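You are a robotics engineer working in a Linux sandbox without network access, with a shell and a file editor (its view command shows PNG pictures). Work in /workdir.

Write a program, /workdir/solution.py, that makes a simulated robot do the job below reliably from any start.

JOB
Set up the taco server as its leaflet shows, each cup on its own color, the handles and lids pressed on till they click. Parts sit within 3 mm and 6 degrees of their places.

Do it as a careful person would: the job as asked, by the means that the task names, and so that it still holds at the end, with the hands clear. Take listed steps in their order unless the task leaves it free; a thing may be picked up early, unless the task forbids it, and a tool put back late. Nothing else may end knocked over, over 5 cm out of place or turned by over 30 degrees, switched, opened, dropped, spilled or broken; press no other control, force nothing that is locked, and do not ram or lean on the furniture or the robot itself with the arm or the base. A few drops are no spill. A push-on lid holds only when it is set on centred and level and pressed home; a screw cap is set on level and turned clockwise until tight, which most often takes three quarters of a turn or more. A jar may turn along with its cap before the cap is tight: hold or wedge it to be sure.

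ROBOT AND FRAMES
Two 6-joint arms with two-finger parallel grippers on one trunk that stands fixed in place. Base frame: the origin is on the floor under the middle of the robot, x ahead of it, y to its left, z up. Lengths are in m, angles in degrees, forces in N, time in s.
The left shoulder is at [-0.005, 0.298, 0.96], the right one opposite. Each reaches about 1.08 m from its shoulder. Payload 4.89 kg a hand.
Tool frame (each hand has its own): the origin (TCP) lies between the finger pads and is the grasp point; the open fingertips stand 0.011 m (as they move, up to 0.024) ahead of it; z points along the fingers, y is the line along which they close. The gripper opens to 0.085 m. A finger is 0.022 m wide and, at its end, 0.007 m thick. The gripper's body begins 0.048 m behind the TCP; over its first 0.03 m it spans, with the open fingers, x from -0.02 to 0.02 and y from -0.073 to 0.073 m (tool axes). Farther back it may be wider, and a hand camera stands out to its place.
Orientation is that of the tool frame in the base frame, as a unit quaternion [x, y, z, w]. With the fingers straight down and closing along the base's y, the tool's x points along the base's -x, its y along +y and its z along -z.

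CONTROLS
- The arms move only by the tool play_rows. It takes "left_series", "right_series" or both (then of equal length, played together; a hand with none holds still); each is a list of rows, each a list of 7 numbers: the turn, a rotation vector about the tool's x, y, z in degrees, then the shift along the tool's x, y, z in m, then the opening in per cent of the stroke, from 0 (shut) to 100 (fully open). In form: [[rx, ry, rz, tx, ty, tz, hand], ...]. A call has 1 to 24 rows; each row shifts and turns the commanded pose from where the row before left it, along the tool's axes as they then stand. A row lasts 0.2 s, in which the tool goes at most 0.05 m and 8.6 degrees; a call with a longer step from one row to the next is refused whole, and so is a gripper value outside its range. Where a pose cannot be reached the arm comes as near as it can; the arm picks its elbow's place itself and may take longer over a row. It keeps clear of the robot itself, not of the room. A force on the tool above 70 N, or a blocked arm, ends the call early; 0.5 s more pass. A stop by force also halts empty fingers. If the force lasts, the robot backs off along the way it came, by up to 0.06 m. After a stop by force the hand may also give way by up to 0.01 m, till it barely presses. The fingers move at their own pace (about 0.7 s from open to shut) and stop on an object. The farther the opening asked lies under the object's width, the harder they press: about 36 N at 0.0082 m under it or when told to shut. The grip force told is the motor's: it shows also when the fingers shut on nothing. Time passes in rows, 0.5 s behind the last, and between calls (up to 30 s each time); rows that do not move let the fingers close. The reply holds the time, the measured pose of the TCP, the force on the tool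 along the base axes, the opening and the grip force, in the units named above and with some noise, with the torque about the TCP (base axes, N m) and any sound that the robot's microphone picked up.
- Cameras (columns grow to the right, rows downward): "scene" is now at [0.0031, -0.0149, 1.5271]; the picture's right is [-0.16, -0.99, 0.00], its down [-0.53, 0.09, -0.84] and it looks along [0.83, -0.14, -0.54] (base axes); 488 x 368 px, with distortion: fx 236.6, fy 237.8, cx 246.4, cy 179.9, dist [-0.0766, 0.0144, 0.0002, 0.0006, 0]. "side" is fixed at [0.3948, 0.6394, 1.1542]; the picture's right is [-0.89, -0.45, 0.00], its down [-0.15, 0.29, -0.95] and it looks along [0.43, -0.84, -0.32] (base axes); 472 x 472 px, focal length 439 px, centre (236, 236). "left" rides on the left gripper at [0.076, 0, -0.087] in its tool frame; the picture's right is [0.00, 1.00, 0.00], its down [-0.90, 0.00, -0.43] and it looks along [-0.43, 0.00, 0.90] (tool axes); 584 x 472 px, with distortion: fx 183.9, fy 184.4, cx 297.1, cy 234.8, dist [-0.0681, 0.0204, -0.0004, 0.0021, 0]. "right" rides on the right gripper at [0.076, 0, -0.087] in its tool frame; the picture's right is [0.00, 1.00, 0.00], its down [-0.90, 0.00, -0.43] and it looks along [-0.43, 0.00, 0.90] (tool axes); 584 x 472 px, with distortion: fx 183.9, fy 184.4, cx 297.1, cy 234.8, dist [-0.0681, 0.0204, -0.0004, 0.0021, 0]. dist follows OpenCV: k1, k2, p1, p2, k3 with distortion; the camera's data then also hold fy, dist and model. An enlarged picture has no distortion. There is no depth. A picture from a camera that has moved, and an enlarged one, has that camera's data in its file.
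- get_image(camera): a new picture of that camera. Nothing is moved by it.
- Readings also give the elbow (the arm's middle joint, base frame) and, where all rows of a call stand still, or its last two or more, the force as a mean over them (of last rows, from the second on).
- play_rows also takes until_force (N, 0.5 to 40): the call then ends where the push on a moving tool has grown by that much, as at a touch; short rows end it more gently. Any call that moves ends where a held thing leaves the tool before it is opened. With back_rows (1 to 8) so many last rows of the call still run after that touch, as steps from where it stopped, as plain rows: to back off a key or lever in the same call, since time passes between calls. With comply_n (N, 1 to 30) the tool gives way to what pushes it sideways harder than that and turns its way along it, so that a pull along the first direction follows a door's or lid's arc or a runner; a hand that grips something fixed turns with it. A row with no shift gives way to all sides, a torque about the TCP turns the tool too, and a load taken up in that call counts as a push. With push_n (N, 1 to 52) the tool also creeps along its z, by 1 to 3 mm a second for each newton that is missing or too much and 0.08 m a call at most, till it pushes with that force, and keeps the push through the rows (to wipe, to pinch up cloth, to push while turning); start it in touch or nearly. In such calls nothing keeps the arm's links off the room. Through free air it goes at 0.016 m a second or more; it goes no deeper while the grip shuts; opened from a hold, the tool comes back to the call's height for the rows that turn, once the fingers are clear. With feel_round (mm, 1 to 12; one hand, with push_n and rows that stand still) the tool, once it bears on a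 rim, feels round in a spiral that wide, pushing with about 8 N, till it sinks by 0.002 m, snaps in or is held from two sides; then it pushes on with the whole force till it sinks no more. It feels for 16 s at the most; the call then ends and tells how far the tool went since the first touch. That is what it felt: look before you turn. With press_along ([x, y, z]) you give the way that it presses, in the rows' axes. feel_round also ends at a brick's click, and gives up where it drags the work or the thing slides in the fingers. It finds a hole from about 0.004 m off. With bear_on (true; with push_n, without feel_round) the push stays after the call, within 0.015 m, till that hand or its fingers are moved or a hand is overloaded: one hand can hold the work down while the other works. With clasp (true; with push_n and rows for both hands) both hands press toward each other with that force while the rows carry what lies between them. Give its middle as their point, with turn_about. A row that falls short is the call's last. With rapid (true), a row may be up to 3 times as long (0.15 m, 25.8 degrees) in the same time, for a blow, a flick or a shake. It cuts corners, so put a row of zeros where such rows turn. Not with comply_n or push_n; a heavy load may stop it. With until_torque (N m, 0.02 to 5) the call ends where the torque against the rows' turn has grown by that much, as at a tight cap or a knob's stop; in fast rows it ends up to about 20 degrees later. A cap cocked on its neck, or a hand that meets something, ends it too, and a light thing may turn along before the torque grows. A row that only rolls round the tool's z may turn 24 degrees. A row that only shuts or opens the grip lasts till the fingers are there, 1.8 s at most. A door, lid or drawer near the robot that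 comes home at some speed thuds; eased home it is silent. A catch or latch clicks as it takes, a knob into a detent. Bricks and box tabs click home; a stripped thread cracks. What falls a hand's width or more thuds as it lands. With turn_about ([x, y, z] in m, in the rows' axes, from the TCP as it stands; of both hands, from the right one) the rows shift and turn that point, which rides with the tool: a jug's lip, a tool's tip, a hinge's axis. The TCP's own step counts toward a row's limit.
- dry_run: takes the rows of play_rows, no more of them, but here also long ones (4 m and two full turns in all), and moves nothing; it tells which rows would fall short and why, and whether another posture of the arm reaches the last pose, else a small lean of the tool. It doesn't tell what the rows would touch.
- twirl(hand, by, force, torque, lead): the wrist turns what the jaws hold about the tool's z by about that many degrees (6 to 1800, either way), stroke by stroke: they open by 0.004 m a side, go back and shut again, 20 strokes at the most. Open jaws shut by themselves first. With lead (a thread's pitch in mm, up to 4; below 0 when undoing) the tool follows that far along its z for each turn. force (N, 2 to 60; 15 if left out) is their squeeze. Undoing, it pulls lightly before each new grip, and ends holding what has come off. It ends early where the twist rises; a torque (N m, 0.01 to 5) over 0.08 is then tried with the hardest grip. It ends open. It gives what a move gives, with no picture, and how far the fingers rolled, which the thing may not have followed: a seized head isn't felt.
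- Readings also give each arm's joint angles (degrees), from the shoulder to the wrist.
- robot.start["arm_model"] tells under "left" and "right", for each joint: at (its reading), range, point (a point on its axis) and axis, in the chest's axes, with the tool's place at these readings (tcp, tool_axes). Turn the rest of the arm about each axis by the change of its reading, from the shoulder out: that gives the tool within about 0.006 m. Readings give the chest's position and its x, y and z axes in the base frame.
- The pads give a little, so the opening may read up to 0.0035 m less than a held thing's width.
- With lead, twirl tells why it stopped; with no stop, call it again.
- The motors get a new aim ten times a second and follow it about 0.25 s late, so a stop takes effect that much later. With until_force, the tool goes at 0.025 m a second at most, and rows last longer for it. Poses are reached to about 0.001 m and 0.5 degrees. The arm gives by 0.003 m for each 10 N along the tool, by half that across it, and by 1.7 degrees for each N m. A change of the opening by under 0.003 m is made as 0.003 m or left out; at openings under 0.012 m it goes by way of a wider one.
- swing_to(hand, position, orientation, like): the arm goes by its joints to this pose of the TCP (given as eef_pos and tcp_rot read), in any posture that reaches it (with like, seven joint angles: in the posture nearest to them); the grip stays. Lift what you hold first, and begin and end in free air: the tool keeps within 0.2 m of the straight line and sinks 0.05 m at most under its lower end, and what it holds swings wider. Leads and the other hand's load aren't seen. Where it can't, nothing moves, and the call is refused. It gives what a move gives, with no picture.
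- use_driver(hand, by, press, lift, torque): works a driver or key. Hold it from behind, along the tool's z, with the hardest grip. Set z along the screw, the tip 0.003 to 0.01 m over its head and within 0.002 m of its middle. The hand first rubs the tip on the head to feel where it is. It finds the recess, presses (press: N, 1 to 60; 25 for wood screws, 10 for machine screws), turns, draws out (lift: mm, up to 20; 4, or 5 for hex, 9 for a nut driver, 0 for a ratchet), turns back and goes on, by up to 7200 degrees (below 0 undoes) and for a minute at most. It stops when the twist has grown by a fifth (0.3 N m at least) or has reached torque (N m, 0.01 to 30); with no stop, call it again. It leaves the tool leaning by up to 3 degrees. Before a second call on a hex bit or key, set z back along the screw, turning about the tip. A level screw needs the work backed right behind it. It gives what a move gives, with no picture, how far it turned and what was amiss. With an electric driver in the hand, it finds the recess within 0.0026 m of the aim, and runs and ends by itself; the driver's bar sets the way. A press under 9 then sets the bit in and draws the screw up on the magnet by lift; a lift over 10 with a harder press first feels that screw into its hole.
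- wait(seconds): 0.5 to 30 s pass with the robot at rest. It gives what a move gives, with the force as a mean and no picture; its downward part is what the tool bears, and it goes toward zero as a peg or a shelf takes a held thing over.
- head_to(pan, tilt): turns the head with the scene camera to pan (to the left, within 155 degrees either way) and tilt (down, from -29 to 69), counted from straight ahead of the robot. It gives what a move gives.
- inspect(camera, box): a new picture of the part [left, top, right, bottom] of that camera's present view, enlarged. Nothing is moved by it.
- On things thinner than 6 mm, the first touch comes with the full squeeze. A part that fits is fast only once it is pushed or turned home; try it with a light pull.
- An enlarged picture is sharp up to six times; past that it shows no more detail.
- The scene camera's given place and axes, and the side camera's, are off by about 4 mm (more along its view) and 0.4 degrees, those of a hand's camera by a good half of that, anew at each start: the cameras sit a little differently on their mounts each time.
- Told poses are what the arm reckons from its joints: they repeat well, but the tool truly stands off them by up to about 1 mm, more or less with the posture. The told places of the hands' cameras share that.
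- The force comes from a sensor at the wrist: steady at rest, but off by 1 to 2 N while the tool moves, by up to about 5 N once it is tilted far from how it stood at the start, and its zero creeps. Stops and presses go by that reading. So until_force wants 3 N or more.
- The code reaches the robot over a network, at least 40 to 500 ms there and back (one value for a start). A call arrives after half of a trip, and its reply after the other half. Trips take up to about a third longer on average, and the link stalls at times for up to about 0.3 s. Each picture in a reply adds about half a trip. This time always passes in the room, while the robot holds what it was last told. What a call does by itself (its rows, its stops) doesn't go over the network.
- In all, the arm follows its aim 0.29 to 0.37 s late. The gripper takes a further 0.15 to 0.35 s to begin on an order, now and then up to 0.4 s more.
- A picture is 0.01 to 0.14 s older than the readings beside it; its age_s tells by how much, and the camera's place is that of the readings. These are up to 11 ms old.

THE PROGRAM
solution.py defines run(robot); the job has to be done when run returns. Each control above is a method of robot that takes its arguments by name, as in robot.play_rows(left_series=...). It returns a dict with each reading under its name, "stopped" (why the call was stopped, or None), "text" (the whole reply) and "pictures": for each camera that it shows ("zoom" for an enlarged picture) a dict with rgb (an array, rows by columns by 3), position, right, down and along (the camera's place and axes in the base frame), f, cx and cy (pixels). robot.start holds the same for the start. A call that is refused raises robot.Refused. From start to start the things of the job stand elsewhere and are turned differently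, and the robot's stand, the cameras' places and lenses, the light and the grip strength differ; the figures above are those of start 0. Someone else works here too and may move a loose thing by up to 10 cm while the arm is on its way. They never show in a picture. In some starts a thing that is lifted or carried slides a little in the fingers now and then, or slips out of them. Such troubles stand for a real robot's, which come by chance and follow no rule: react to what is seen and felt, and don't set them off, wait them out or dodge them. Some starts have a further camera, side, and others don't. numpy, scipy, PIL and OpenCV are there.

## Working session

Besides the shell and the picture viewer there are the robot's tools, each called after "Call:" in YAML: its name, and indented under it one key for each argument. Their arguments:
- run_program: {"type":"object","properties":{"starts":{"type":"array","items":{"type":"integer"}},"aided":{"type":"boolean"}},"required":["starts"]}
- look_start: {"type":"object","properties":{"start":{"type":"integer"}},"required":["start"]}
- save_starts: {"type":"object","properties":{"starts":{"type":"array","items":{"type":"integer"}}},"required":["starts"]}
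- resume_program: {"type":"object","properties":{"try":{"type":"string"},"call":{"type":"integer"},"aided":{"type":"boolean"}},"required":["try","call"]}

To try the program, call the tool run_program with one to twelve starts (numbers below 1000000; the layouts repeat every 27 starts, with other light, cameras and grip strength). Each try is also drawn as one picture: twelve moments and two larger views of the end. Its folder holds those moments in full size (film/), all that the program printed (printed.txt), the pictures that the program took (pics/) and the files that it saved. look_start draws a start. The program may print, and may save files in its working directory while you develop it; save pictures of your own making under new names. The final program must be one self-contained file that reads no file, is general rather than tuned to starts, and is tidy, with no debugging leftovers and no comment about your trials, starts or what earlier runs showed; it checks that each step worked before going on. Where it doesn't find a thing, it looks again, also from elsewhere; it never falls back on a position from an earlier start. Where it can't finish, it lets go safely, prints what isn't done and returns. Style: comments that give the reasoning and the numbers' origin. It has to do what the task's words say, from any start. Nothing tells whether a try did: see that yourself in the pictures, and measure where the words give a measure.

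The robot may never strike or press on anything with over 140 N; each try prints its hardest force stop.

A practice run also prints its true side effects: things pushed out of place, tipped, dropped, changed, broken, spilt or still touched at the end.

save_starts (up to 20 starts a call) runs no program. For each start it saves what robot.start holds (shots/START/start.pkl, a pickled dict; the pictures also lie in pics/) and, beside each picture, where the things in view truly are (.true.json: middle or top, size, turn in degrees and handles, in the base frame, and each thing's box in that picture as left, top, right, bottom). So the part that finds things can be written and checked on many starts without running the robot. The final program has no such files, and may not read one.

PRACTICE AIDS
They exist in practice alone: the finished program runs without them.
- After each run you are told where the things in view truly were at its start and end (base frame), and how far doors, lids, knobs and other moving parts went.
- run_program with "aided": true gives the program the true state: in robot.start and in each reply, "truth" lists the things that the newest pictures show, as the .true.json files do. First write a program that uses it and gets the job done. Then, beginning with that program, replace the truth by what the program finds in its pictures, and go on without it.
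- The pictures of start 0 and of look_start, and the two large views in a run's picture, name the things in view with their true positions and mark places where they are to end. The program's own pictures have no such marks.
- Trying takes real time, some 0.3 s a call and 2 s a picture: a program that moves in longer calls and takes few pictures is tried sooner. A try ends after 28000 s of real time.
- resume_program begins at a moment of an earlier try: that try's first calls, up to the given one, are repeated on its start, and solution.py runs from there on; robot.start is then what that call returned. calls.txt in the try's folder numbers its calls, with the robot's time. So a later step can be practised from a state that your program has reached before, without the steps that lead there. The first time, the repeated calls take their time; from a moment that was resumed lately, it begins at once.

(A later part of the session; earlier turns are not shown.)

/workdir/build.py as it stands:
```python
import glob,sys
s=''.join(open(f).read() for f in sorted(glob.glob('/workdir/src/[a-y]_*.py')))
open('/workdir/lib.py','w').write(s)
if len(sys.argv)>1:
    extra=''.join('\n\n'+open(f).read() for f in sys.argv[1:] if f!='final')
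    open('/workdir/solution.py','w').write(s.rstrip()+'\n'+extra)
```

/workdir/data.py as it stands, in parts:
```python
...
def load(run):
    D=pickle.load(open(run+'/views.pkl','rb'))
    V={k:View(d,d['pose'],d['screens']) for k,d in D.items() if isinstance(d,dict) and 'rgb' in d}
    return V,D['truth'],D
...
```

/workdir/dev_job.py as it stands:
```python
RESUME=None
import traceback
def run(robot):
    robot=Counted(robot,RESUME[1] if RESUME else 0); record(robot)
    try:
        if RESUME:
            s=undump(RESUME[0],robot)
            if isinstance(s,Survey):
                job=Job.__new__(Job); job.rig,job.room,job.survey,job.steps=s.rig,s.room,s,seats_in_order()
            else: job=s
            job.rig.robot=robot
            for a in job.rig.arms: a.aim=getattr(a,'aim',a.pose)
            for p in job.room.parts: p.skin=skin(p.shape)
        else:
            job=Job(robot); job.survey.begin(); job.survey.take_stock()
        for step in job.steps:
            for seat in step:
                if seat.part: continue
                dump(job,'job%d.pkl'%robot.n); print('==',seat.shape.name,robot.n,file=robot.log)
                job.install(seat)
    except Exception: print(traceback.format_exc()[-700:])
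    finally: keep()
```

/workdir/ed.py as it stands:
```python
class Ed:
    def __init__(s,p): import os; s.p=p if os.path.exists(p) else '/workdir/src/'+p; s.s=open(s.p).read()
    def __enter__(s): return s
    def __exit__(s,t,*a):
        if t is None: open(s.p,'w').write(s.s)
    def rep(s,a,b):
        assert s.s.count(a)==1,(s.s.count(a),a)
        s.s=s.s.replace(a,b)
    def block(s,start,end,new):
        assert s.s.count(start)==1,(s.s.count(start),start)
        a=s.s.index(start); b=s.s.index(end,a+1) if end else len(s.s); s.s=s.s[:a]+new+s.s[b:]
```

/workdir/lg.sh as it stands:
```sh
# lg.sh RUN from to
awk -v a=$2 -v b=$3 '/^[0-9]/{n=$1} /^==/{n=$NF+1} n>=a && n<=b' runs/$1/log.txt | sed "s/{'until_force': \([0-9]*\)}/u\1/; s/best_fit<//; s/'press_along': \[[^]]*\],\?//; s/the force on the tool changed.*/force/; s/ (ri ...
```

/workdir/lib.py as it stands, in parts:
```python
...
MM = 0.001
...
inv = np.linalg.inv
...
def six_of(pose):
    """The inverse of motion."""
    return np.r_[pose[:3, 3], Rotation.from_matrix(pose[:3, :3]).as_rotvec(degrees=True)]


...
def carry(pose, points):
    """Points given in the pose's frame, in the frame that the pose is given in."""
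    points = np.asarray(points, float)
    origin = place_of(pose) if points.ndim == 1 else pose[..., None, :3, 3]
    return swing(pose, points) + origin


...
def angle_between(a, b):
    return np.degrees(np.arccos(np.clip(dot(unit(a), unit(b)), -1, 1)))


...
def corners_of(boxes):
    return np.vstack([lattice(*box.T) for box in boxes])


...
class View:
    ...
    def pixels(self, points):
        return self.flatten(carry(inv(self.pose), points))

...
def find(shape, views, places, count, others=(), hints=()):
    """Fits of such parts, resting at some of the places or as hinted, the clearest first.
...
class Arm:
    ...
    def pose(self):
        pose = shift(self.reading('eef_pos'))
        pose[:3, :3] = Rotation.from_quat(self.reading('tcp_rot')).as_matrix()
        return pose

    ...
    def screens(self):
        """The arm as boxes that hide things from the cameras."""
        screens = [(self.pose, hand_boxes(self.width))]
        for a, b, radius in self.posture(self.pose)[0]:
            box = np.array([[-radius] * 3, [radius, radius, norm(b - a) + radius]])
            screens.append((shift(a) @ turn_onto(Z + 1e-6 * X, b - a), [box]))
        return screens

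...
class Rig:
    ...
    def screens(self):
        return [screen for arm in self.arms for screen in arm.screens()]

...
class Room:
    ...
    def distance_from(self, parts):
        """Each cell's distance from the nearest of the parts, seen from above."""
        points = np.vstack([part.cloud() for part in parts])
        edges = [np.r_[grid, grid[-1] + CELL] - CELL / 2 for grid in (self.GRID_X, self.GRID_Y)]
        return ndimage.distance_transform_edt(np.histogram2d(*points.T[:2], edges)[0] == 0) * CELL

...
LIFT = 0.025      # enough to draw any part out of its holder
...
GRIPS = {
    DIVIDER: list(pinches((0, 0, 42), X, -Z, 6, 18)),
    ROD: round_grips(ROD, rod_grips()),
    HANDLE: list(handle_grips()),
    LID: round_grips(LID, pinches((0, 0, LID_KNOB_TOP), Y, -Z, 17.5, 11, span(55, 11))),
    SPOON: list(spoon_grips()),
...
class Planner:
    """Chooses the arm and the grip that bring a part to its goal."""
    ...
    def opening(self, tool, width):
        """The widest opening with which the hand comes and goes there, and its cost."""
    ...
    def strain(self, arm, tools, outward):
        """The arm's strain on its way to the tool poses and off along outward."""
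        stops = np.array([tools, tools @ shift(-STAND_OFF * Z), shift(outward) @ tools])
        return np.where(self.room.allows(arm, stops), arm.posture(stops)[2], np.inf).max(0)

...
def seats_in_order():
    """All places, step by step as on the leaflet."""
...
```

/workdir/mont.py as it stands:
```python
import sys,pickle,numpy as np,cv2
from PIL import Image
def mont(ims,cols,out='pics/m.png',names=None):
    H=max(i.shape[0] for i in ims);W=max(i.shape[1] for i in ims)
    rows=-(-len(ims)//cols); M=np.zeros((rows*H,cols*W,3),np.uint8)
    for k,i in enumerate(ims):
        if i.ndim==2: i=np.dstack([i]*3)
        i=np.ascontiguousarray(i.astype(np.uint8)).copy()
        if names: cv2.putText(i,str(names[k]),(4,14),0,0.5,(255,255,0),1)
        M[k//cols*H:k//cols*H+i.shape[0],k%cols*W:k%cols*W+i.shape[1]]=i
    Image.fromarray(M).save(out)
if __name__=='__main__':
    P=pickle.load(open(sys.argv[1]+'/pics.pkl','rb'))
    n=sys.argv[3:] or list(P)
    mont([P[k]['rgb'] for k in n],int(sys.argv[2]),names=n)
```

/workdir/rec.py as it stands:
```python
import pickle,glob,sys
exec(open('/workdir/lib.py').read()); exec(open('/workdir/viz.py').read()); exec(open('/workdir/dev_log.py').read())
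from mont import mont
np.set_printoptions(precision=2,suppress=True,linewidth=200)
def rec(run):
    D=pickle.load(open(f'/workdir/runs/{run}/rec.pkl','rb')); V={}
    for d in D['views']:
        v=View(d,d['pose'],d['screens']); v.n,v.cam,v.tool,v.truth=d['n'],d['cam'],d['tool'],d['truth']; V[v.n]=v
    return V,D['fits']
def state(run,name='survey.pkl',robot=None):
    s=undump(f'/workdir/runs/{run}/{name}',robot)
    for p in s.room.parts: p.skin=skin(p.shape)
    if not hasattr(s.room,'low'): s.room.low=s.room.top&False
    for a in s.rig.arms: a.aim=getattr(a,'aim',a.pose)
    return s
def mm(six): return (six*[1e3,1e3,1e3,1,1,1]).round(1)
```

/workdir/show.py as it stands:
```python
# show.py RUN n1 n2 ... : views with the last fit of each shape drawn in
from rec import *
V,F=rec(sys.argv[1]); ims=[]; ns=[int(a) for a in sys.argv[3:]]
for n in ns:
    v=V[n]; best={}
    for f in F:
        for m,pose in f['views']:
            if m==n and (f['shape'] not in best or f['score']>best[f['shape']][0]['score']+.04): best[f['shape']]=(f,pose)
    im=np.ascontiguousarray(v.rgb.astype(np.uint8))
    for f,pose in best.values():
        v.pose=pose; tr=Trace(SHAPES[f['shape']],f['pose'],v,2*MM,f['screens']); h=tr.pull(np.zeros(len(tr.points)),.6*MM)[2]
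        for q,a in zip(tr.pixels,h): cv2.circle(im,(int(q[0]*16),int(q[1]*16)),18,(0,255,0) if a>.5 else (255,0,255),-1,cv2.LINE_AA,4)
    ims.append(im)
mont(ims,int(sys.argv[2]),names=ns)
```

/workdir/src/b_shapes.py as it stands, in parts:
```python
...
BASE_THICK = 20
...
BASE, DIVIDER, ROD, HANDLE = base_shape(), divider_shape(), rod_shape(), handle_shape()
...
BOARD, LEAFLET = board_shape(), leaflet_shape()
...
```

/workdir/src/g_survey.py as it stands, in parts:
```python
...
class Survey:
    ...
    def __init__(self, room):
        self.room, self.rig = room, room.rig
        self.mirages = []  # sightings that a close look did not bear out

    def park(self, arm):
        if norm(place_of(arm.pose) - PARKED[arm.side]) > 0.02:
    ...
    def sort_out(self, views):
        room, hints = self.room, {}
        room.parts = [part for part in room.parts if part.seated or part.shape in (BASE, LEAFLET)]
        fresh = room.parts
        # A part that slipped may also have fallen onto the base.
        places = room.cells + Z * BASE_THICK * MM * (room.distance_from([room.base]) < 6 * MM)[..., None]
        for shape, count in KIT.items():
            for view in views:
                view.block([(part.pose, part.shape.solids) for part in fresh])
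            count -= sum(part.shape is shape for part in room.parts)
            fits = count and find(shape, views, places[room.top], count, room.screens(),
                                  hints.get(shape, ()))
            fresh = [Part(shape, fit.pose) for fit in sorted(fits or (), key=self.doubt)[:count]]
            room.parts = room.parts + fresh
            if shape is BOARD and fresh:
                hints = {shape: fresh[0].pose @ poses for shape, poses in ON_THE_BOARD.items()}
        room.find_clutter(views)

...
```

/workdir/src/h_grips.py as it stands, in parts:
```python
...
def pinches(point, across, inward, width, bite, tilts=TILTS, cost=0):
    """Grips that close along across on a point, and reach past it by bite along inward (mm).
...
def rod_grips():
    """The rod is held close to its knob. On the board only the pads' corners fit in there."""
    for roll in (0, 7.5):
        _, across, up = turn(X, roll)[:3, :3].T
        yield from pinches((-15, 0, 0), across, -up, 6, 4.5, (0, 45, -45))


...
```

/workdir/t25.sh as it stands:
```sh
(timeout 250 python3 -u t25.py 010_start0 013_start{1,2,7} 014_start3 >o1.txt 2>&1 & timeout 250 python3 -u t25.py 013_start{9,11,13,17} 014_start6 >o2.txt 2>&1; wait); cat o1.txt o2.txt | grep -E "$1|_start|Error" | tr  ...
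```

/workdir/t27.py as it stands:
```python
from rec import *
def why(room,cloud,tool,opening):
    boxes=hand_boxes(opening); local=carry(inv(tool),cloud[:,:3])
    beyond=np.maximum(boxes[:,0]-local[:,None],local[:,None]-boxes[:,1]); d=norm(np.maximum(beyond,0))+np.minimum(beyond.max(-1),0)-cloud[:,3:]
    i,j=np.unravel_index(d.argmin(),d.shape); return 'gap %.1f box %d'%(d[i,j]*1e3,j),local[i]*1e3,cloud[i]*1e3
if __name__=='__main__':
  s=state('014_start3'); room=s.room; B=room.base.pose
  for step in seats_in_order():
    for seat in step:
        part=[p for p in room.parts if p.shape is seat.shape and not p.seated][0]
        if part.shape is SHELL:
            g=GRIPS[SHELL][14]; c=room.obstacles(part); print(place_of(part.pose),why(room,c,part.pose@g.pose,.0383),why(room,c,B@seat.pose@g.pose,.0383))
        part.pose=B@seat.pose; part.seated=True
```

```bash
cd /workdir && cat t25.py; cat > t32.py <<'E'
from t27 import *
for run in ('013_start2','013_start11'):
  s=state(run); room=s.room; B=room.base.pose
  for seat in seats_in_order()[0]:
    part=[p for p in room.parts if p.shape is seat.shape and not p.seated][0]; part.pose=B@seat.pose; part.seated=True
  part=[p for p in room.parts if p.shape is ROD][0]; P=Planner(room,part); arm=room.rig.arms[0]
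  board=[p for p in room.parts if p.shape is BOARD][0]; print(run,mm(six_of(inv(board.pose)@part.pose)),mm(six_of(inv(B)@part.pose)))
  G=GRIPS[ROD]; T=part.pose@np.array([g.pose for g in G]); st=P.strain(arm,T,LIFT*Z)
  for g,t,x in zip(G,T,st):
    if t[2,0]>0 and g.pose[0,2]>.5 and angle_between(t[:3,2],-Z)<48: print('roll %.0f'%np.degrees(t[2,1]),'%.0f'%x,P.opening(t,g.width)[1],*why(room,P.cloud,t,.012))
E
python3 t32.py
```

```text
from rec import *
import time,mock
def desc(t,pose):
    a,b=pose@t.grip.pose,t.goal@t.grip.pose
    return '%s%d(w%.0f t%.0f/%.0f)'%(t.arm.side[0],t.cost,t.grip.width*1e3,angle_between(a[:3,2],-Z),angle_between(b[:3,2],-Z))
for r in sys.argv[1:]:
    s=state(r); room=s.room; B=room.base.pose; out=[]; t0=time.time()
    for step in seats_in_order():
        out.append('\n  '+step[0].shape.name+':')
        for seat in step:
            part=[p for p in room.parts if p.shape is seat.shape and not p.seated][0]
            goal=B@shift(seat.outward*seat.short)@seat.pose; outw=swing(B,seat.outward)*(seat.depth-seat.short+.008)
            for k in range(2):
                t=Planner(room,part).transfer(goal,outw)
                if t is None: out.append('NONE%s'%place_of(part.pose)); break
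                out.append(desc(t,part.pose)); part.pose=t.goal
                if norm(place_of(t.goal)-place_of(goal))<.001: break
                out.append('->%s'%place_of(t.goal))
            part.pose=B@seat.pose; part.seated=True
    print(r,'%.0fs'%(time.time()-t0),*out)
013_start2 [ 75.  -21.4   7.9   0.    0.3  -1.7] [ 77.  137.7   5.4   0.1   0.3  -2.2]
roll -0 0 inf gap -3.8 box 11 [-10.17 -33.18 -24.68] [ 926.92 -353.97  796.4     0.  ]
roll -8 0 inf gap -0.6 box 11 [-13.42 -36.92 -21.43] [ 926.92 -353.97  796.4     0.  ]
roll -15 0 inf gap -2.1 box 0 [  2.24  50.1  -41.07] [ 832.15 -349.36  801.87    0.  ]
roll 15 inf inf gap -6.2 box 11 [-12.66 -31.6  -25.36] [ 931.96 -351.77  785.96    4.9 ]
roll 7 5 inf gap -6.7 box 11 [ -7.3  -28.88 -27.56] [ 926.92 -353.97  796.4     0.  ]
013_start11 [ 75.  -21.6   8.2  -0.    0.4  -0.7] [ 96.5 138.3   5.9   0.    0.4  -4.6]
roll 0 0 inf gap -3.9 box 11 [-10.07 -34.09 -24.15] [ 942.44 -407.41  796.46    0.  ]
roll -7 0 inf gap -1.1 box 1 [-18.94  61.33 -52.03] [ 842.17 -380.11  801.71    0.  ]
roll -15 0 inf gap -7.0 box 1 [-12.61  58.82 -57.91] [ 838.28 -380.38  801.71    0.  ]
roll 15 inf inf gap -6.6 box 11 [-12.34 -32.56 -24.94] [ 947.46 -405.23  786.      4.9 ]
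roll 7 4 inf gap -6.9 box 11 [ -7.11 -29.82 -27.11] [ 942.44 -407.41  796.46    0.  ]
```

```bash
cd /workdir && cat > e1.py <<'E'
from ed import Ed
with Ed('h_grips.py') as e:
    e.rep("pinches((-15, 0, 0), across, -up, 6, 4.5, (0, 45, -45))","pinches((-15.5, 0, 0), across, -up, 6, 3.8, (0, -36, -45))")
E
python3 e1.py;  python3 build.py dev_log.py dev_job.py; bash t25.sh rod; echo; python3 t32.py
```

```text
010_start0 7s   tie rod: r44(w6 t36/36) 
013_start1 2s   tie rod: r44(w6 t36/36) 
013_start2 4s   tie rod: r44(w6 t36/36) 
013_start7 4s   tie rod: r44(w6 t36/36) 
014_start3 2s   tie rod: r44(w6 t37/37) 
013_start9 5s   tie rod: r45(w6 t37/37) 
013_start11 6s   tie rod: r44(w6 t36/36) 
013_start13 2s   tie rod: r44(w6 t36/36) 
013_start17 4s   tie rod: r44(w6 t36/36) 
014_start6 2s   tie rod: r45(w6 t37/37) 
013_start2 [ 75.  -21.4   7.9   0.    0.3  -1.7] [ 77.  137.7   5.4   0.1   0.3  -2.2]
roll -0 0 0 gap 1.7 box 11 [-15.74 -33.18 -21.8 ] [ 926.92 -353.97  796.4     0.  ]
roll -0 0 inf gap -3.7 box 11 [-10.31 -33.18 -23.83] [ 926.92 -353.97  796.4     0.  ]
roll -8 0 0 gap 1.5 box 6 [-12.45   8.17  16.74] [ 885.01 -378.32  765.86    0.  ]
roll -8 0 inf gap -0.4 box 11 [-13.56 -36.92 -20.58] [ 926.92 -353.97  796.4     0.  ]
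roll -15 0 inf gap -2.1 box 0 [ -6.05  50.1  -39.93] [ 832.15 -349.36  801.87    0.  ]
roll -15 0 inf gap -2.1 box 0 [  2.1   50.1  -40.22] [ 832.15 -349.36  801.87    0.  ]
roll -22 0 inf gap -7.4 box 0 [ -3.87  44.01 -42.9 ] [ 832.15 -349.36  799.25    0.  ]
roll -29 0 inf gap -10.5 box 1 [  3.28  55.34 -61.47] [ 808.93 -343.79  801.87    0.  ]
roll 29 inf inf gap -7.6 box 11 [ -6.44 -21.25 -26.17] [ 931.96 -358.98  789.44    0.  ]
roll 22 inf inf gap -6.8 box 11 [ -7.23 -30.87 -25.27] [ 936.96 -358.97  789.46    0.  ]
roll 15 inf inf gap -4.1 box 11 [ -9.94 -33.73 -30.13] [ 936.92 -353.95  796.45    0.  ]
roll 15 inf inf gap -6.3 box 11 [ -4.98 -24.08 -29.16] [ 926.92 -353.97  796.4     0.  ]
roll 7 2 inf gap -1.0 box 11 [-13.04 -33.83 -25.69] [ 931.92 -353.96  796.42    0.  ]
roll 7 5 inf gap -6.6 box 11 [ -7.43 -28.88 -26.7 ] [ 926.92 -353.97  796.4     0.  ]
013_start11 [ 75.  -21.6   8.2  -0.    0.4  -0.7] [ 96.5 138.3   5.9   0.    0.4  -4.6]
roll 0 0 0 gap 1.6 box 11 [-15.55 -34.09 -21.29] [ 942.44 -407.41  796.46    0.  ]
roll 0 0 inf gap -3.8 box 11 [-10.2  -34.09 -23.3 ] [ 942.44 -407.41  796.46    0.  ]
roll -7 0 0 gap 1.8 box 6 [-12.78   7.59  17.04] [ 900.35 -431.4   765.9     0.  ]
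roll -7 0 inf gap -0.7 box 1 [-19.08  61.33 -51.17] [ 842.17 -380.11  801.71    0.  ]
roll -15 0 inf gap -0.5 box 1 [-18.15  60.15 -50.96] [ 836.8  -386.49  801.71    0.  ]
roll -15 0 inf gap -6.6 box 1 [-12.75  58.82 -57.06] [ 838.28 -380.38  801.71    0.  ]
roll -22 0 inf gap -7.8 box 1 [-12.13  58.04 -58.46] [ 831.04 -386.88  801.71    0.  ]
roll -29 0 inf gap -12.1 box 1 [ -7.94  49.5  -64.2 ] [ 830.9  -386.89  801.71    0.  ]
roll 29 inf inf gap -8.1 box 11 [ -5.94 -22.11 -25.99] [ 947.42 -412.44  789.47    0.  ]
roll 22 inf inf gap -6.2 box 11 [ -6.74 -31.76 -24.95] [ 952.42 -412.47  789.47    0.  ]
roll 15 inf inf gap -3.8 box 11 [-10.25 -29.86 -28.66] [ 947.44 -407.43  796.46    0.  ]
roll 15 inf inf gap -6.7 box 11 [ -4.7  -25.03 -28.8 ] [ 942.44 -407.41  796.46    0.  ]
roll 7 3 inf gap -1.3 box 11 [-12.74 -34.77 -25.23] [ 947.44 -407.43  796.46    0.  ]
roll 7 4 inf gap -6.8 box 11 [ -7.24 -29.82 -26.26] [ 942.44 -407.41  796.46    0.  ]
```

```bash
cd /workdir && cat > e1.py <<'E'
from ed import Ed
with Ed('g_survey.py') as e:
    e.rep("""        # A part that slipped may also have fallen onto the base.
        places = room.cells + Z * BASE_THICK * MM * (room.distance_from([room.base]) < 6 * MM)[..., None]
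""","""        on_base = room.distance_from([room.base]) < 6 * MM
        places = room.cells + Z * BASE_THICK * MM * on_base[..., None]
""")
    e.rep("""            fits = count and find(shape, views, places[room.top], count, room.screens(),
""","""            possible = room.top & (~on_base | (shape in self.dropped))
            fits = count and find(shape, views, places[possible], count, room.screens(),
""")
    e.rep("""bear out
""","""bear out
        self.dropped = set()  # the shapes of which a part has slipped: it may lie on the base
""")
E
python3 e1.py;  python3 build.py dev_log.py dev_job.py
```

```text
(no output)
```

Call:
run_program:
  starts: [6,3]
  aided: true

```text
start 6: the program ran to its end; ended at 600 s after 328 calls; force stops 0; side effects: taco shell2 is still touched; picture: runs/021_start6/film.png
truly, at the start (base frame, m): taco server base middle [0.741, -0.327, 0.75], turned -94.0 degrees; rack divider middle [0.667, -0.001, 0.77], turned -83.0 degrees; rack divider middle [0.671, -0.036, 0.77], turned -83.0 degrees; rack divider middle [0.675, -0.072, 0.77], turned -83.0 degrees; rack divider middle [0.68, -0.108, 0.77], turned -83.0 degrees; taco shell middle [0.839, 0.002, 0.775], turned -60.0 degrees; taco shell middle [0.931, 0.082, 0.767], turned -89.0 degrees; taco shell middle [0.893, -0.091, 0.775], turned -60.0 degrees; tie rod middle [0.888, -0.332, 0.766], turned -179.0 degrees; guacamole cup middle [0.645, -0.589, 0.759], turned -171.0 degrees; dip spoon middle [0.929, -0.392, 0.79], turned -89.0 degrees; salsa cup middle [0.986, -0.553, 0.759], turned -151.0 degrees; dip spoon middle [0.929, -0.427, 0.79], turned -89.0 degrees; sour cream cup middle [0.747, -0.558, 0.759], turned 82.0 degrees;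 dip spoon middle [0.93, -0.462, 0.79], turned -89.0 degrees; carrying handle middle [0.926, -0.217, 0.771], turned 1.0 degrees
truly, at the end (base frame, m): taco server base middle [0.74, -0.327, 0.75], turned -93.0 degrees; rack divider middle [0.739, -0.347, 0.776], turned -93.0 degrees; rack divider middle [0.742, -0.303, 0.776], turned -93.0 degrees; rack divider middle [0.747, -0.215, 0.776], turned -94.0 degrees; rack divider middle [0.744, -0.259, 0.776], turned -93.0 degrees; taco shell middle [0.839, 0.002, 0.775], turned -60.0 degrees; taco shell middle [0.931, 0.082, 0.767], turned -89.0 degrees; taco shell middle [0.746, -0.237, 0.83], turned -94.0 degrees; tie rod middle [0.812, -0.289, 0.785], turned 176.0 degrees; guacamole cup middle [0.799, -0.407, 0.77], turned -94.0 degrees; dip spoon middle [0.797, -0.451, 0.791], turned -94.0 degrees; salsa cup middle [0.736, -0.403, 0.77], turned -118.0 degrees; dip spoon middle [0.669, -0.444, 0.791], turned -94.0 degrees; sour cream cup middle [0.672, -0.4, 0.77], turned 99.0 degrees; dip spoon middle [0.733, -0.447, 0.791], turned -93.0 degrees; carrying handle middle [0.749, -0.179, 0.774], turned -93.0 degrees
divider to go 7.4
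   felt, to go -0.3
divider misfit 0.0004 0.2
divider to go -0.4
divider misfit 0.0004 0.4
divider to go -0.5
divider misfit 0.0006 0.4
divider to go -0.2
divider misfit 0.0003 0.1
tie rod to go -1.7
shove left -2.0
tie rod misfit 0.0017 0.1
handle to go 1.6
   felt, to go 0.4
click True
handle misfit 0.0005 0.1
handle to go 10.5
   felt, to go -0.1
click True
handle misfit 0.0002 0.0
white cup to go 1.2
white cup misfit 0.0013 0.3
red cup to go 1.1
red cup misfit 0.0015 0.2
green cup to go 0.9
green cup misfit 0.0012 0.2
lid to go 2.6
   felt, to go 1.2
click True
lid misfit 0.0013 0.0
lid to go 2.3
   felt, to go 0.9
click True
lid misfit 0.0009 0.0
lid to go 2.2
   felt, to go 1.1
click True
lid misfit 0.0005 0.0
spoon to go -0.2
spoon misfit 0.0004 0.2
spoon to go -0.2
spoon misfit 0.0006 0.4
spoon to go -0.9
spoon misfit 0.0009 0.1
Traceback (most recent call last):
  File "solution.py", line 1969, in run
    job.install(seat)
    ~~~~~~~~~~~^^^^^^
  File "solution.py", line 1903, in install
    self.finish(seat, self.bring(seat))
                      ~~~~~~~~~~^^^^^^
  File "solution.py", line 1882, in bring
    hand.insert(seat, transfer.goal)
    ~~~~~~~~~~~^^^^^^^^^^^^^^^^^^^^^
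  File "solution.py", line 1774, in insert
    self.sight(carry(base.pose, place_of(seat.pose) * (1, 1, 0)))
    ~~~~~~~~~~^^^^^^^^^^^^^^^^^^^^^^^^^^^^^^^^^^^^^^^^^^^^^^^^^^^
  File "solution.py", line 1748, in sight
    raise Setback('the base is not where it was')
<run_path>.Setback: the base is not where it was

start 3: the program ran to its end; ended at 642 s after 329 calls; force stops 0; side effects: taco shell2 is still touched; picture: runs/021_start3/film.png
truly, at the start (base frame, m): taco server base middle [0.737, -0.317, 0.75], turned -94.0 degrees; rack divider middle [0.72, -0.006, 0.77], turned -90.0 degrees; rack divider middle [0.72, -0.042, 0.77], turned -90.0 degrees; rack divider middle [0.72, -0.078, 0.77], turned -90.0 degrees; rack divider middle [0.72, -0.114, 0.77], turned -90.0 degrees; taco shell middle [0.748, 0.064, 0.767], turned 89.0 degrees; taco shell middle [0.922, -0.033, 0.775], turned -97.0 degrees; taco shell middle [0.916, -0.086, 0.775], turned -97.0 degrees; tie rod middle [0.916, -0.332, 0.766], turned 174.0 degrees; guacamole cup middle [0.67, -0.714, 0.759], turned 102.0 degrees; dip spoon middle [0.95, -0.396, 0.79], turned -96.0 degrees; salsa cup middle [0.954, -0.533, 0.759], turned -174.0 degrees; dip spoon middle [0.946, -0.43, 0.79], turned -96.0 degrees; sour cream cup middle [0.792, -0.646, 0.759], turned -7.0 degrees; dip spoon middle [0.942, -0.465, 0.79], turned -96.0 degrees; carrying handle middle [0.968, -0.222, 0.771], turned -6.0 degrees
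truly, at the end (base frame, m): taco server base middle [0.736, -0.317, 0.75], turned -94.0 degrees; rack divider middle [0.743, -0.206, 0.776], turned -94.0 degrees; rack divider middle [0.737, -0.293, 0.776], turned -94.0 degrees; rack divider middle [0.735, -0.337, 0.776], turned -94.0 degrees; rack divider middle [0.74, -0.249, 0.776], turned -94.0 degrees; taco shell middle [0.748, 0.064, 0.767], turned 89.0 degrees; taco shell middle [0.922, -0.033, 0.775], turned -97.0 degrees; taco shell middle [0.741, -0.227, 0.83], turned -94.0 degrees; tie rod middle [0.807, -0.28, 0.785], turned 176.0 degrees; guacamole cup middle [0.795, -0.397, 0.77], turned 172.0 degrees; dip spoon middle [0.728, -0.438, 0.791], turned -94.0 degrees; salsa cup middle [0.731, -0.393, 0.77], turned -132.0 degrees; dip spoon middle [0.664, -0.433, 0.791], turned -94.0 degrees; sour cream cup middle [0.667, -0.39, 0.77], turned 15.0 degrees; dip spoon middle [0.791, -0.441, 0.791], turned -94.0 degrees; carrying handle middle [0.745, -0.17, 0.774], turned -94.0 degrees
divider to go 0.1
divider misfit 0.0003 0.3
divider to go -0.0
divider misfit 0.0002 0.1
divider to go 2.1
   felt, to go 1.6
divider misfit 0.0022 0.9
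divider to go -0.0
divider misfit 0.0006 0.2
tie rod to go -1.6
shove left -1.6
tie rod misfit 0.0012 0.2
handle to go 2.6
   felt, to go -0.3
click True
handle misfit 0.0006 0.1
handle to go 0.9
click True
handle misfit 0.0004 0.1
white cup to go 1.2
white cup misfit 0.0015 0.2
red cup to go 1.1
red cup misfit 0.0014 0.2
green cup to go 0.7
green cup misfit 0.0008 0.1
lid to go 2.5
   felt, to go 0.9
click True
lid misfit 0.0007 0.0
lid to go 2.2
   felt, to go 0.8
click True
lid misfit 0.0006 0.0
lid to go 1.7
   felt, to go 1.9
click True
lid misfit 0.0008 0.0
spoon to go -0.7
spoon misfit 0.0009 0.1
spoon to go -0.3
spoon misfit 0.0010 0.1
spoon to go -0.7
spoon misfit 0.0011 0.2
Traceback (most recent call last):
  File "solution.py", line 1969, in run
    job.install(seat)
    ~~~~~~~~~~~^^^^^^
  File "solution.py", line 1903, in install
    self.finish(seat, self.bring(seat))
                      ~~~~~~~~~~^^^^^^
  File "solution.py", line 1882, in bring
    hand.insert(seat, transfer.goal)
    ~~~~~~~~~~~^^^^^^^^^^^^^^^^^^^^^
  File "solution.py", line 1774, in insert
    self.sight(carry(base.pose, place_of(seat.pose) * (1, 1, 0)))
    ~~~~~~~~~~^^^^^^^^^^^^^^^^^^^^^^^^^^^^^^^^^^^^^^^^^^^^^^^^^^^
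  File "solution.py", line 1748, in sight
    raise Setback('the base is not where it was')
<run_path>.Setback: the base is not where it was
```

View /workdir/runs/021_start6/film.png

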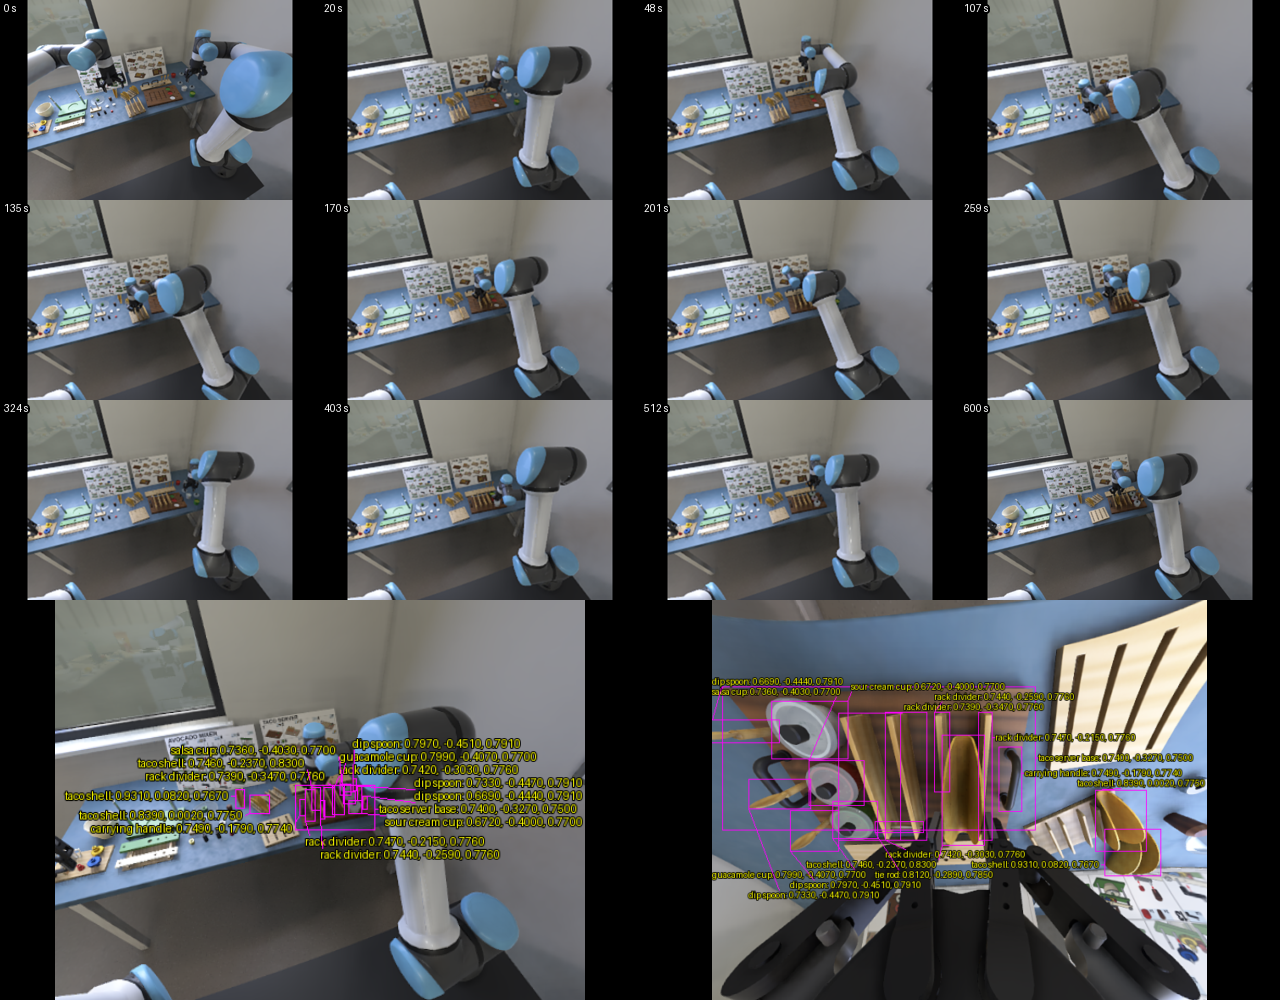

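```bash
cd /workdir && grep -n "^==" runs/021_start6/log.txt | awk '{printf "%s %s; ",$2,$NF}'; echo; bash lg.sh 021_start6 108 148 150
```

```text
divider 42; divider 59; divider 75; divider 91; tie 107; handle 128; handle 151; white 172; red 186; green 200; lid 214; lid 234; lid 256; spoon 277; spoon 291; spoon 305; shell 319; 
== tie rod 107
108 r 17 25.8 [.8788, -.3456, .8272] F [.1, 1.2, -.8] w .0219 .1 
 fit tie rod look .58 [50] [ 0. .1 -0. 0. 0. -0. ]
 fit tie rod look .62 [50] [ .1 .5 -0. 0. 0. -1.7]
110 r 4 21.1 [.8788, -.3456, .8273] F [.0, 1.0, -.6] w .018 .1 
111 r 4 21.1 u10 [.8851, -.3755, .7868] F [.0, 1.1, -.7] w .018 .1 
112 r 1 .0 [.8851, -.3755, .787] F [.4, .6, -.1] w .006 32.6 
113 r 5 .0 [.8852, -.3755, .8121] F [.1, .5, -1.1] w .006 32.9 
114 r 12 .0 [.795, -.4908, .8068] F [.6, .6, -.9] w .006 33.6 
 fit base sight .96 [33] [-0. .2 -0. 0. 0. 0. ]
 fit base sight .96 [33] [-.1 .1 -0. 0. 0. .1]
 fit base align<sight .75 [112] [-.3 .1 0. -0. -0. 0. ]
 fit tie rod sight .86 [20, 0] [-0. -0. -0. -0. 0. -0.]
 fit tie rod sight .90 [20, 0] [ .2 .1 -1.1 -0. 1.5 .1]
117 r 2 .0 [.7963, -.4834, .8068] F [-.1, 1.0, -.8] w .006 33.0 
118 r 24 .0 u6 [.8009, -.4111, .8075] F [.1, .1, -1.1] w .006 33.1 
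119 r 14 .0 u6 [.8042, -.3729, .8086] F [.1, .7, -2.0] w .006 32.8 
120 r 1 21.1 [.8042, -.3729, .8087] F [.0, .5, -.7] w .018 .2 
121 r 7 21.1 [.8003, -.3418, .8497] F [.3, .5, -1.1] w .018 .1 
 fit tie rod look .47 [52] [ .2 -.4 -0. -0. 0. -.1]
 fit tie rod look .47 [52] [ .2 -.5 -0. -0. 0. -.2]
123 r 24 .0 [.6596, -.2504, .85] F [-.3, -.5, -.2] w .0 28.8 
124 r 17 .0 [.8021, -.4305, .8038] F [-.2, -.6, .1] w .0 27.8 
125 r 14 .0 u4 [.8058, -.3809, .8035] F [-.4, -.7, -.3] w .0 27.8 
126 r 2 .0 [.8059, -.3844, .8036] F [-.4, .3, .3] w .0 28.0 
127 r 4 .0 [.8056, -.3845, .8538] F [.2, -.2, -.6] w .0 27.8 
 fit tie rod look .44 [52] [ .3 .2 0. 0. -0. -.1]
 fit tie rod look .46 [52] [ .5 .1 -0. 0. 0. -.3]
== handle 128
129 r 24 3.2 [.9156, -.2315, .8571] F [-.5, .4, -.1] w .026 .0 
130 r 4 3.2 [.9263, -.2186, .8581] F [-.4, -.3, -.5] w .026 .0 
 fit handle look .88 [48] [ .4 0. -0. 0. 0. .1]
 fit handle look .88 [48] [ .3 0. -0. 0. .1 .1]
132 r 4 25.6 [.9262, -.2186, .8581] F [-.1, -.5, -.5] w .0219 .0 
133 r 4 25.6 u10 [.9264, -.2187, .8075] F [.1, .2, .5] w .0219 .0 
134 r 1 .0 [.9263, -.2187, .8074] F [-.2, .2, .5] w .01 34.3 
135 r 5 .0 [.9264, -.2185, .832] F [-.1, -.3, -.6] w .01 34.6 
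136 r 20 .0 [.7516, -.1797, .8331] F [-.1, .1, -.6] w .0095 34.9 
 fit base sight .48 [10] [ .2 -.4 -0. 0. -0. 0. ]
 fit base sight .49 [10] [ .2 -.7 -0. 0. 0. -0. ]
 fit base align<sight .52 [72] [-.6 .1 -0. 0. 0. -0. ]
 fit handle sight .69 [26, 29] [ 0. -.1 -.1 -0. -0. 0. ]
 fit handle sight .70 [26, 29] [ .1 -.4 -1.1 -.4 -.1 0. ]
139 r 2 .0 [.7505, -.1801, .8266] F [-.1, -.3, -.1] w .0095 34.7 
140 r 7 .0 u6 [.751, -.1807, .8108] F [.5, -.1, -.2] w .0095 35.0 stopped in row 7: force
141 r 5 .0 {'push_n': 14, 'feel_round': 3} [.7481, -.182, .8096] F [-.2, -.2, 1.7] w .0095 35.0 stopped in row 5: it sank and bears again, or is held 
142 r 1 25.6 [.7481, -.1817, .8085] F [-.2, -.3, .0] w .0213 .1 
143 r 6 25.6 [.7479, -.182, .858] F [.0, -.4, -.3] w .0213 .1 
 fit handle look .82 [48] [-.9 .1 -0. 0. -0. -0. ]
 fit handle look .82 [48] [-.8 .2 -0. .2 -.3 -0. ]
145 r 5 .0 [.7489, -.1815, .8304] F [-.2, -.3, -.3] w .0 25.6 
146 r 8 .0 u6 [.7487, -.1813, .8235] F [.0, -.3, .6] w .0 24.5 stopped in row 5: force
147 r 8 .0 {'push_n': 15, } [.7491, -.1803, .8227] F [-3.5, -.4, 14.6] w .0 24.8 [-3.18, -.14, 13.69]
148 r 8 .0 {'push_n': 25, } [.7487, -.1813, .8217] F [-6.8, -2.0, 24.5] w .0 24.6 snap [-6.12, -1.63, 23.34]
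```

```bash
cd /workdir && bash lg.sh 021_start6 319 330 150; bash lg.sh 021_start3 320 330 150 | tail -8; python3 show.py 021_start6 2 115 116 327 328; python3 -c "
import json;d=json.load(open('shots/0/pics/000_scene.true.json'));print(set(k for t in (d if isinstance(d,list) else d['things']) for k in t))"
```

```text
== shell 319
320 r 20 59.0 [.8858, -.0973, .8648] F [.0, .3, .2] w .05 .0 
 fit shell look .79 [82] [-.2 -.4 -.2 -0. -0. -0. ]
 fit shell look .79 [82] [ .1 -.6 -.2 -.1 -.4 .2]
322 r 4 54.3 [.886, -.0963, .8651] F [.0, .5, .3] w .0461 .0 
323 r 4 54.3 u10 [.8923, -.0933, .8158] F [.0, .5, .1] w .0461 .1 
324 r 1 39.1 [.8924, -.0934, .8159] F [.2, .5, .5] w .034 2.7 
325 r 5 39.1 [.8925, -.0937, .8407] F [.8, -.6, -.4] w .034 2.7 
326 r 13 39.1 [.7447, -.2387, .8706] F [.2, .4, .2] w .034 2.5 
 fit base sight .34 [7] [ .1 0. -0. 0. -0. 0. ]
 fit base sight .34 [7] [ .1 .1 -0. 0. -0. .1]
 fit shell look .75 [82] [ .8 0. -.1 -.5 -.4 -.5]
323 r 4 49.6 [.9078, -.0852, .8653] F [.6, .2, -1.3] w .042 .0 
324 r 4 49.6 u10 [.9143, -.0867, .8156] F [1.3, -.2, -.4] w .042 .1 
325 r 1 39.1 [.9144, -.0867, .8157] F [1.0, -.2, .0] w .0341 2.5 
326 r 5 39.1 [.9145, -.0861, .8407] F [.8, -.9, -1.1] w .0341 2.6 
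327 r 14 39.1 [.7401, -.2274, .8703] F [.1, -.3, -1.0] w .0341 2.8 
 fit base sight .30 [6] [ .2 0. -0. 0. -0. 0. ]
 fit base sight .30 [6] [ .2 0. -0. 0. -0. 0. ]
{'foot_top_z', 'yaw', 'name', 'tilt', 'box', 'centre', 'size'}
```

View /workdir/pics/m.png

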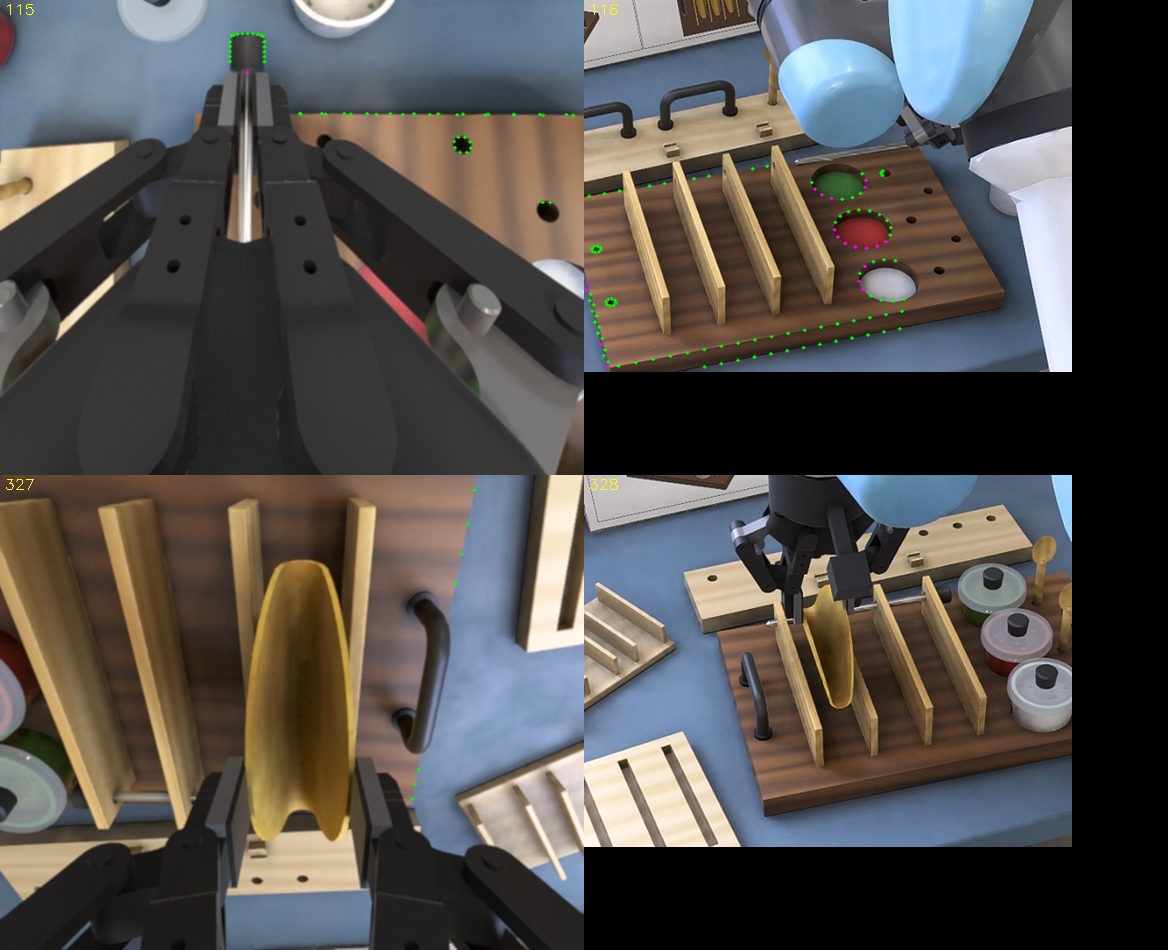

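```bash
cd /workdir && bash lg.sh 021_start6 148 150 130 | grep -v fit; bash lg.sh 021_start6 160 170 130 | grep -v "fit base"; bash lg.sh 021_start6 176 184 130| grep -v "fit base"; bash lg.sh 021_start6 216 234 130; bash lg.sh 021_start6 279 290 130 | grep -v "fit base"; grep -h snap runs/021_start*/log.txt | sed 's/.press_along[^]]*]//' | cut -c1-110
```

```text
148 r 8 .0 {'push_n': 25, } [.7487, -.1813, .8217] F [-6.8, -2.0, 24.5] w .0 24.6 snap [-6.12, -1.63, 23.34]
149 r 3 .0 [.7487, -.1813, .829] F [.1, -.1, .1] w .0 25.2 
150 r 4 .0 [.7489, -.1812, .8795] F [-.4, -.2, .0] w .0 26.0 
162 r 2 .0 [.73, -.4765, .8273] F [-.5, .4, -.3] w .0095 34.6 
163 r 7 .0 u6 [.7303, -.4765, .8201] F [-.9, .1, .8] w .01 35.3 stopped in row 4: force
164 r 5 .0 {'push_n': 14, 'feel_round': 3} [.7301, -.4761, .8095] F [-.4, -.6, .9] w .01 34.8 snap stopped in row 5: it sank and b
165 r 1 25.6 [.7301, -.476, .8095] F [-.1, -.1, -.1] w .0213 .1 
166 r 7 25.6 [.7311, -.4762, .8593] F [.2, -.1, -.2] w .0213 .1 
 fit handle look .81 [48] [ .1 -0. -0. -0. 0. -.2]
 fit handle look .83 [48] [ 0. -.1 -0. -0. .1 -.4]
168 r 5 .0 [.7306, -.4763, .8304] F [-.3, -.2, -.3] w .0 25.0 
169 r 8 .0 u6 [.7302, -.4761, .8221] F [-.3, .6, 1.5] w .0 25.1 stopped in row 5: force
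170 r 3 .0 [.7302, -.476, .8417] F [-.3, -.2, -.5] w .0 25.3 
176 r 4 77.4 u10 [.7462, -.5587, .7823] F [-.2, -.5, .2] w .066 .0 
177 r 1 58.0 [.746, -.5587, .7823] F [-.1, -.1, .1] w .0532 2.3 
178 r 5 58.0 [.7458, -.5587, .8069] F [.1, .1, -1.2] w .0532 2.1 
179 r 13 58.0 [.6713, -.4001, .8136] F [.1, -.3, -.7] w .0532 2.4 
 fit white cup sight .76 [48, 45] [-.2 .1 -0. 0. -.1 -0. ]
 fit white cup sight .78 [48, 45] [-.6 .4 .5 .1 0. 0. ]
182 r 2 58.0 [.6712, -.4002, .8071] F [-.3, .0, -.6] w .0532 2.2 
183 r 7 58.0 u6 [.6714, -.4002, .7934] F [-.2, .3, -.1] w .0532 2.4 stopped in row 7: force
184 r 1 77.4 [.6714, -.4002, .7934] F [-.2, .1, -.1] w .066 .2 
217 r 4 34.6 [.9785, -.6612, .823] F [.1, .8, .2] w .0292 .2 
218 r 4 34.6 u10 [.996, -.6668, .7758] F [-.3, .9, .7] w .0292 .1 
219 r 1 8.8 [.9961, -.6668, .7761] F [-.2, .9, .5] w .0177 32.5 
220 r 5 8.8 [.9957, -.6664, .8007] F [-.4, .9, .5] w .0177 32.4 
221 r 18 8.8 [.6666, -.3996, .836] F [-.3, .8, 1.0] w .0177 33.0 
 fit base sight .88 [46] [ .2 -.4 -0. 0. -0. 0. ]
 fit base sight .89 [46] [ .1 -.4 -0. 0. -0. .1]
 fit base align<sight .94 [37] [ 0. -.1 -.1 -0. -0. 0. ]
 fit lid sight .52 [43, 29] [ .1 -.1 0. -.1 -0. -0. ]
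 fit lid sight .54 [42, 29] [ 1.3 -.6 -.7 -.7 -.3 .1]
224 r 2 8.8 [.6667, -.3997, .829] F [.1, .9, .4] w .0177 33.3 
225 r 5 8.8 u6 [.6662, -.3994, .8207] F [.2, 1.2, 1.1] w .0177 32.7 stopped in row 5: force
226 r 5 8.8 {'push_n': 14, 'feel_round': 3} [.6657, -.4013, .8193] F [-.4, 1.1, .8] w .0177 32.6 snap stopped in row 5: it sank an
227 r 1 34.6 [.6657, -.4013, .8193] F [-.2, .8, .6] w .0292 .0 
228 r 6 34.6 [.6464, -.4006, .8647] F [.2, .8, .5] w .0292 .1 
 fit lid look .81 [56] [-.1 -.2 -.1 0. 0. 0. ]
 fit lid look .82 [56] [-.1 -.2 -.1 0. 0. 0. ]
230 r 7 .0 [.6705, -.4015, .8362] F [.0, .2, -.1] w .0 27.1 
231 r 8 .0 u6 [.6712, -.4015, .8281] F [-.2, .1, .9] w .0 27.2 stopped in row 5: force
232 r 3 .0 [.6711, -.4013, .8479] F [.0, -.1, -.4] w .0 27.4 
233 r 4 .0 [.6706, -.4012, .8981] F [.3, .0, -.2] w .0 27.2 
 fit lid look .82 [55] [ 1.2 .5 .1 -0. -0. -0. ]
 fit lid look .83 [54] [ 1.3 .6 0. -0. 0. -0. ]
280 r 4 19.2 [.9281, -.4291, .8859] F [.1, -.1, -.4] w .016 .0 
281 r 4 19.2 u10 [.9284, -.4288, .8365] F [.3, .0, .3] w .016 .1 
282 r 1 .0 [.9284, -.4288, .8366] F [.5, .0, .0] w .0041 31.4 
283 r 5 .0 [.9284, -.4287, .8616] F [.1, -.1, -.4] w .0041 31.5 
284 r 15 .0 [.6674, -.4445, .8659] F [.2, .1, -.2] w .0041 31.0 
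 fit spoon sight .93 [23, 30] [ 0. .3 0. .2 -0. -0. ]
 fit spoon sight .94 [22, 30] [ .1 .4 .3 .3 -.1 -0. ]
287 r 2 .0 [.6686, -.4449, .8586] F [.2, .2, -.5] w .0041 31.9 
288 r 8 .0 u6 [.6681, -.4448, .8385] F [.4, -.1, .1] w .0041 31.3 
289 r 1 19.2 [.6682, -.4448, .8384] F [.6, .2, -.1] w .016 .0 
290 r 7 19.2 [.668, -.4447, .8896] F [.5, -.2, -.5] w .016 .0 
 fit spoon look .76 [42] [ 0. 0. 0. .1 -0. -0. ]
 fit spoon look .81 [40] [-.1 .5 0. .5 -.2 -.8]
148 r 8 0.0 {'push_n': 25, } [0.7452, -0.1692, 0.8221] F [-5.4, -2.8, 24.7] w 0.0 28.0 snap  [-4.65, -1.83, 23
170 r 8 0.0 {'push_n': 25, } [0.7258, -0.4652, 0.8221] F [-5.9, 1.4, 26.2] w 0.0 27.8 snap  [-5.29, 1.49, 23.5
227 r 5 8.8 {'push_n': 14, , 'feel_round': 3} [0.6631, -0.3891, 0.8197] F [-0.6, -0.6, -0.9] w 0.0176 35.1 sna
254 r 8 0.0 {'push_n': 25, } [0.7318, -0.3929, 0.8281] F [-2.3, -0.6, 23.6] w 0.0 27.8 snap  [-2.7, -0.69, 23.
275 r 8 0.0 {'push_n': 15, } [0.7956, -0.397, 0.8283] F [-3.2, -0.6, 15.8] w 0.0 26.9 snap  [-2.9, -0.46, 13.5
148 r 8 0.0 {'push_n': 25, } [0.7487, -0.1813, 0.8217] F [-6.8, -2.0, 24.5] w 0.0 24.6 snap  [-6.12, -1.63, 23
164 r 5 0.0 {'push_n': 14, , 'feel_round': 3} [0.7301, -0.4761, 0.8095] F [-0.4, -0.6, 0.9] w 0.01 34.8 snap s
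226 r 5 8.8 {'push_n': 14, , 'feel_round': 3} [0.6657, -0.4013, 0.8193] F [-0.4, 1.1, 0.8] w 0.0177 32.6 snap 
253 r 8 0.0 {'push_n': 25, } [0.7362, -0.4054, 0.8278] F [-7.0, 0.8, 26.1] w 0.0 25.0 snap  [-6.36, 0.9, 23.4]
274 r 8 0.0 {'push_n': 15, } [0.799, -0.4091, 0.8279] F [-2.8, 0.3, 14.4] w 0.0 24.3 snap  [-2.76, 0.31, 13.27
```

```bash
cd /workdir && cat > t33.py <<'E'
from rec import *
ims=[]
for run in ('021_start6','021_start3'):
  V,F=rec(run)
  ns=[f['views'][1][0] for f in F if f['by'].endswith('sight') and len(f['views'])>1 and f['shape'] in('tie rod','white cup','green cup')][::2]
  for n in ns[:2]:
    v=V[n]; im=np.ascontiguousarray(v.rgb.astype(np.uint8))
    for i,(pose,boxes) in enumerate(v.screens[1:7]):
        P=v.pixels(carry(pose,corners_of(boxes))); h=cv2.convexHull(np.clip(P,-1e4,1e4).astype(np.int32))
        cv2.polylines(im,[h],True,[(255,0,0),(255,128,0),(255,255,0),(0,255,0),(0,255,255),(255,0,255)][i],1)
    ims.append(im)
mont(ims,2)
E
python3 t33.py
```

```text
(no output)
```

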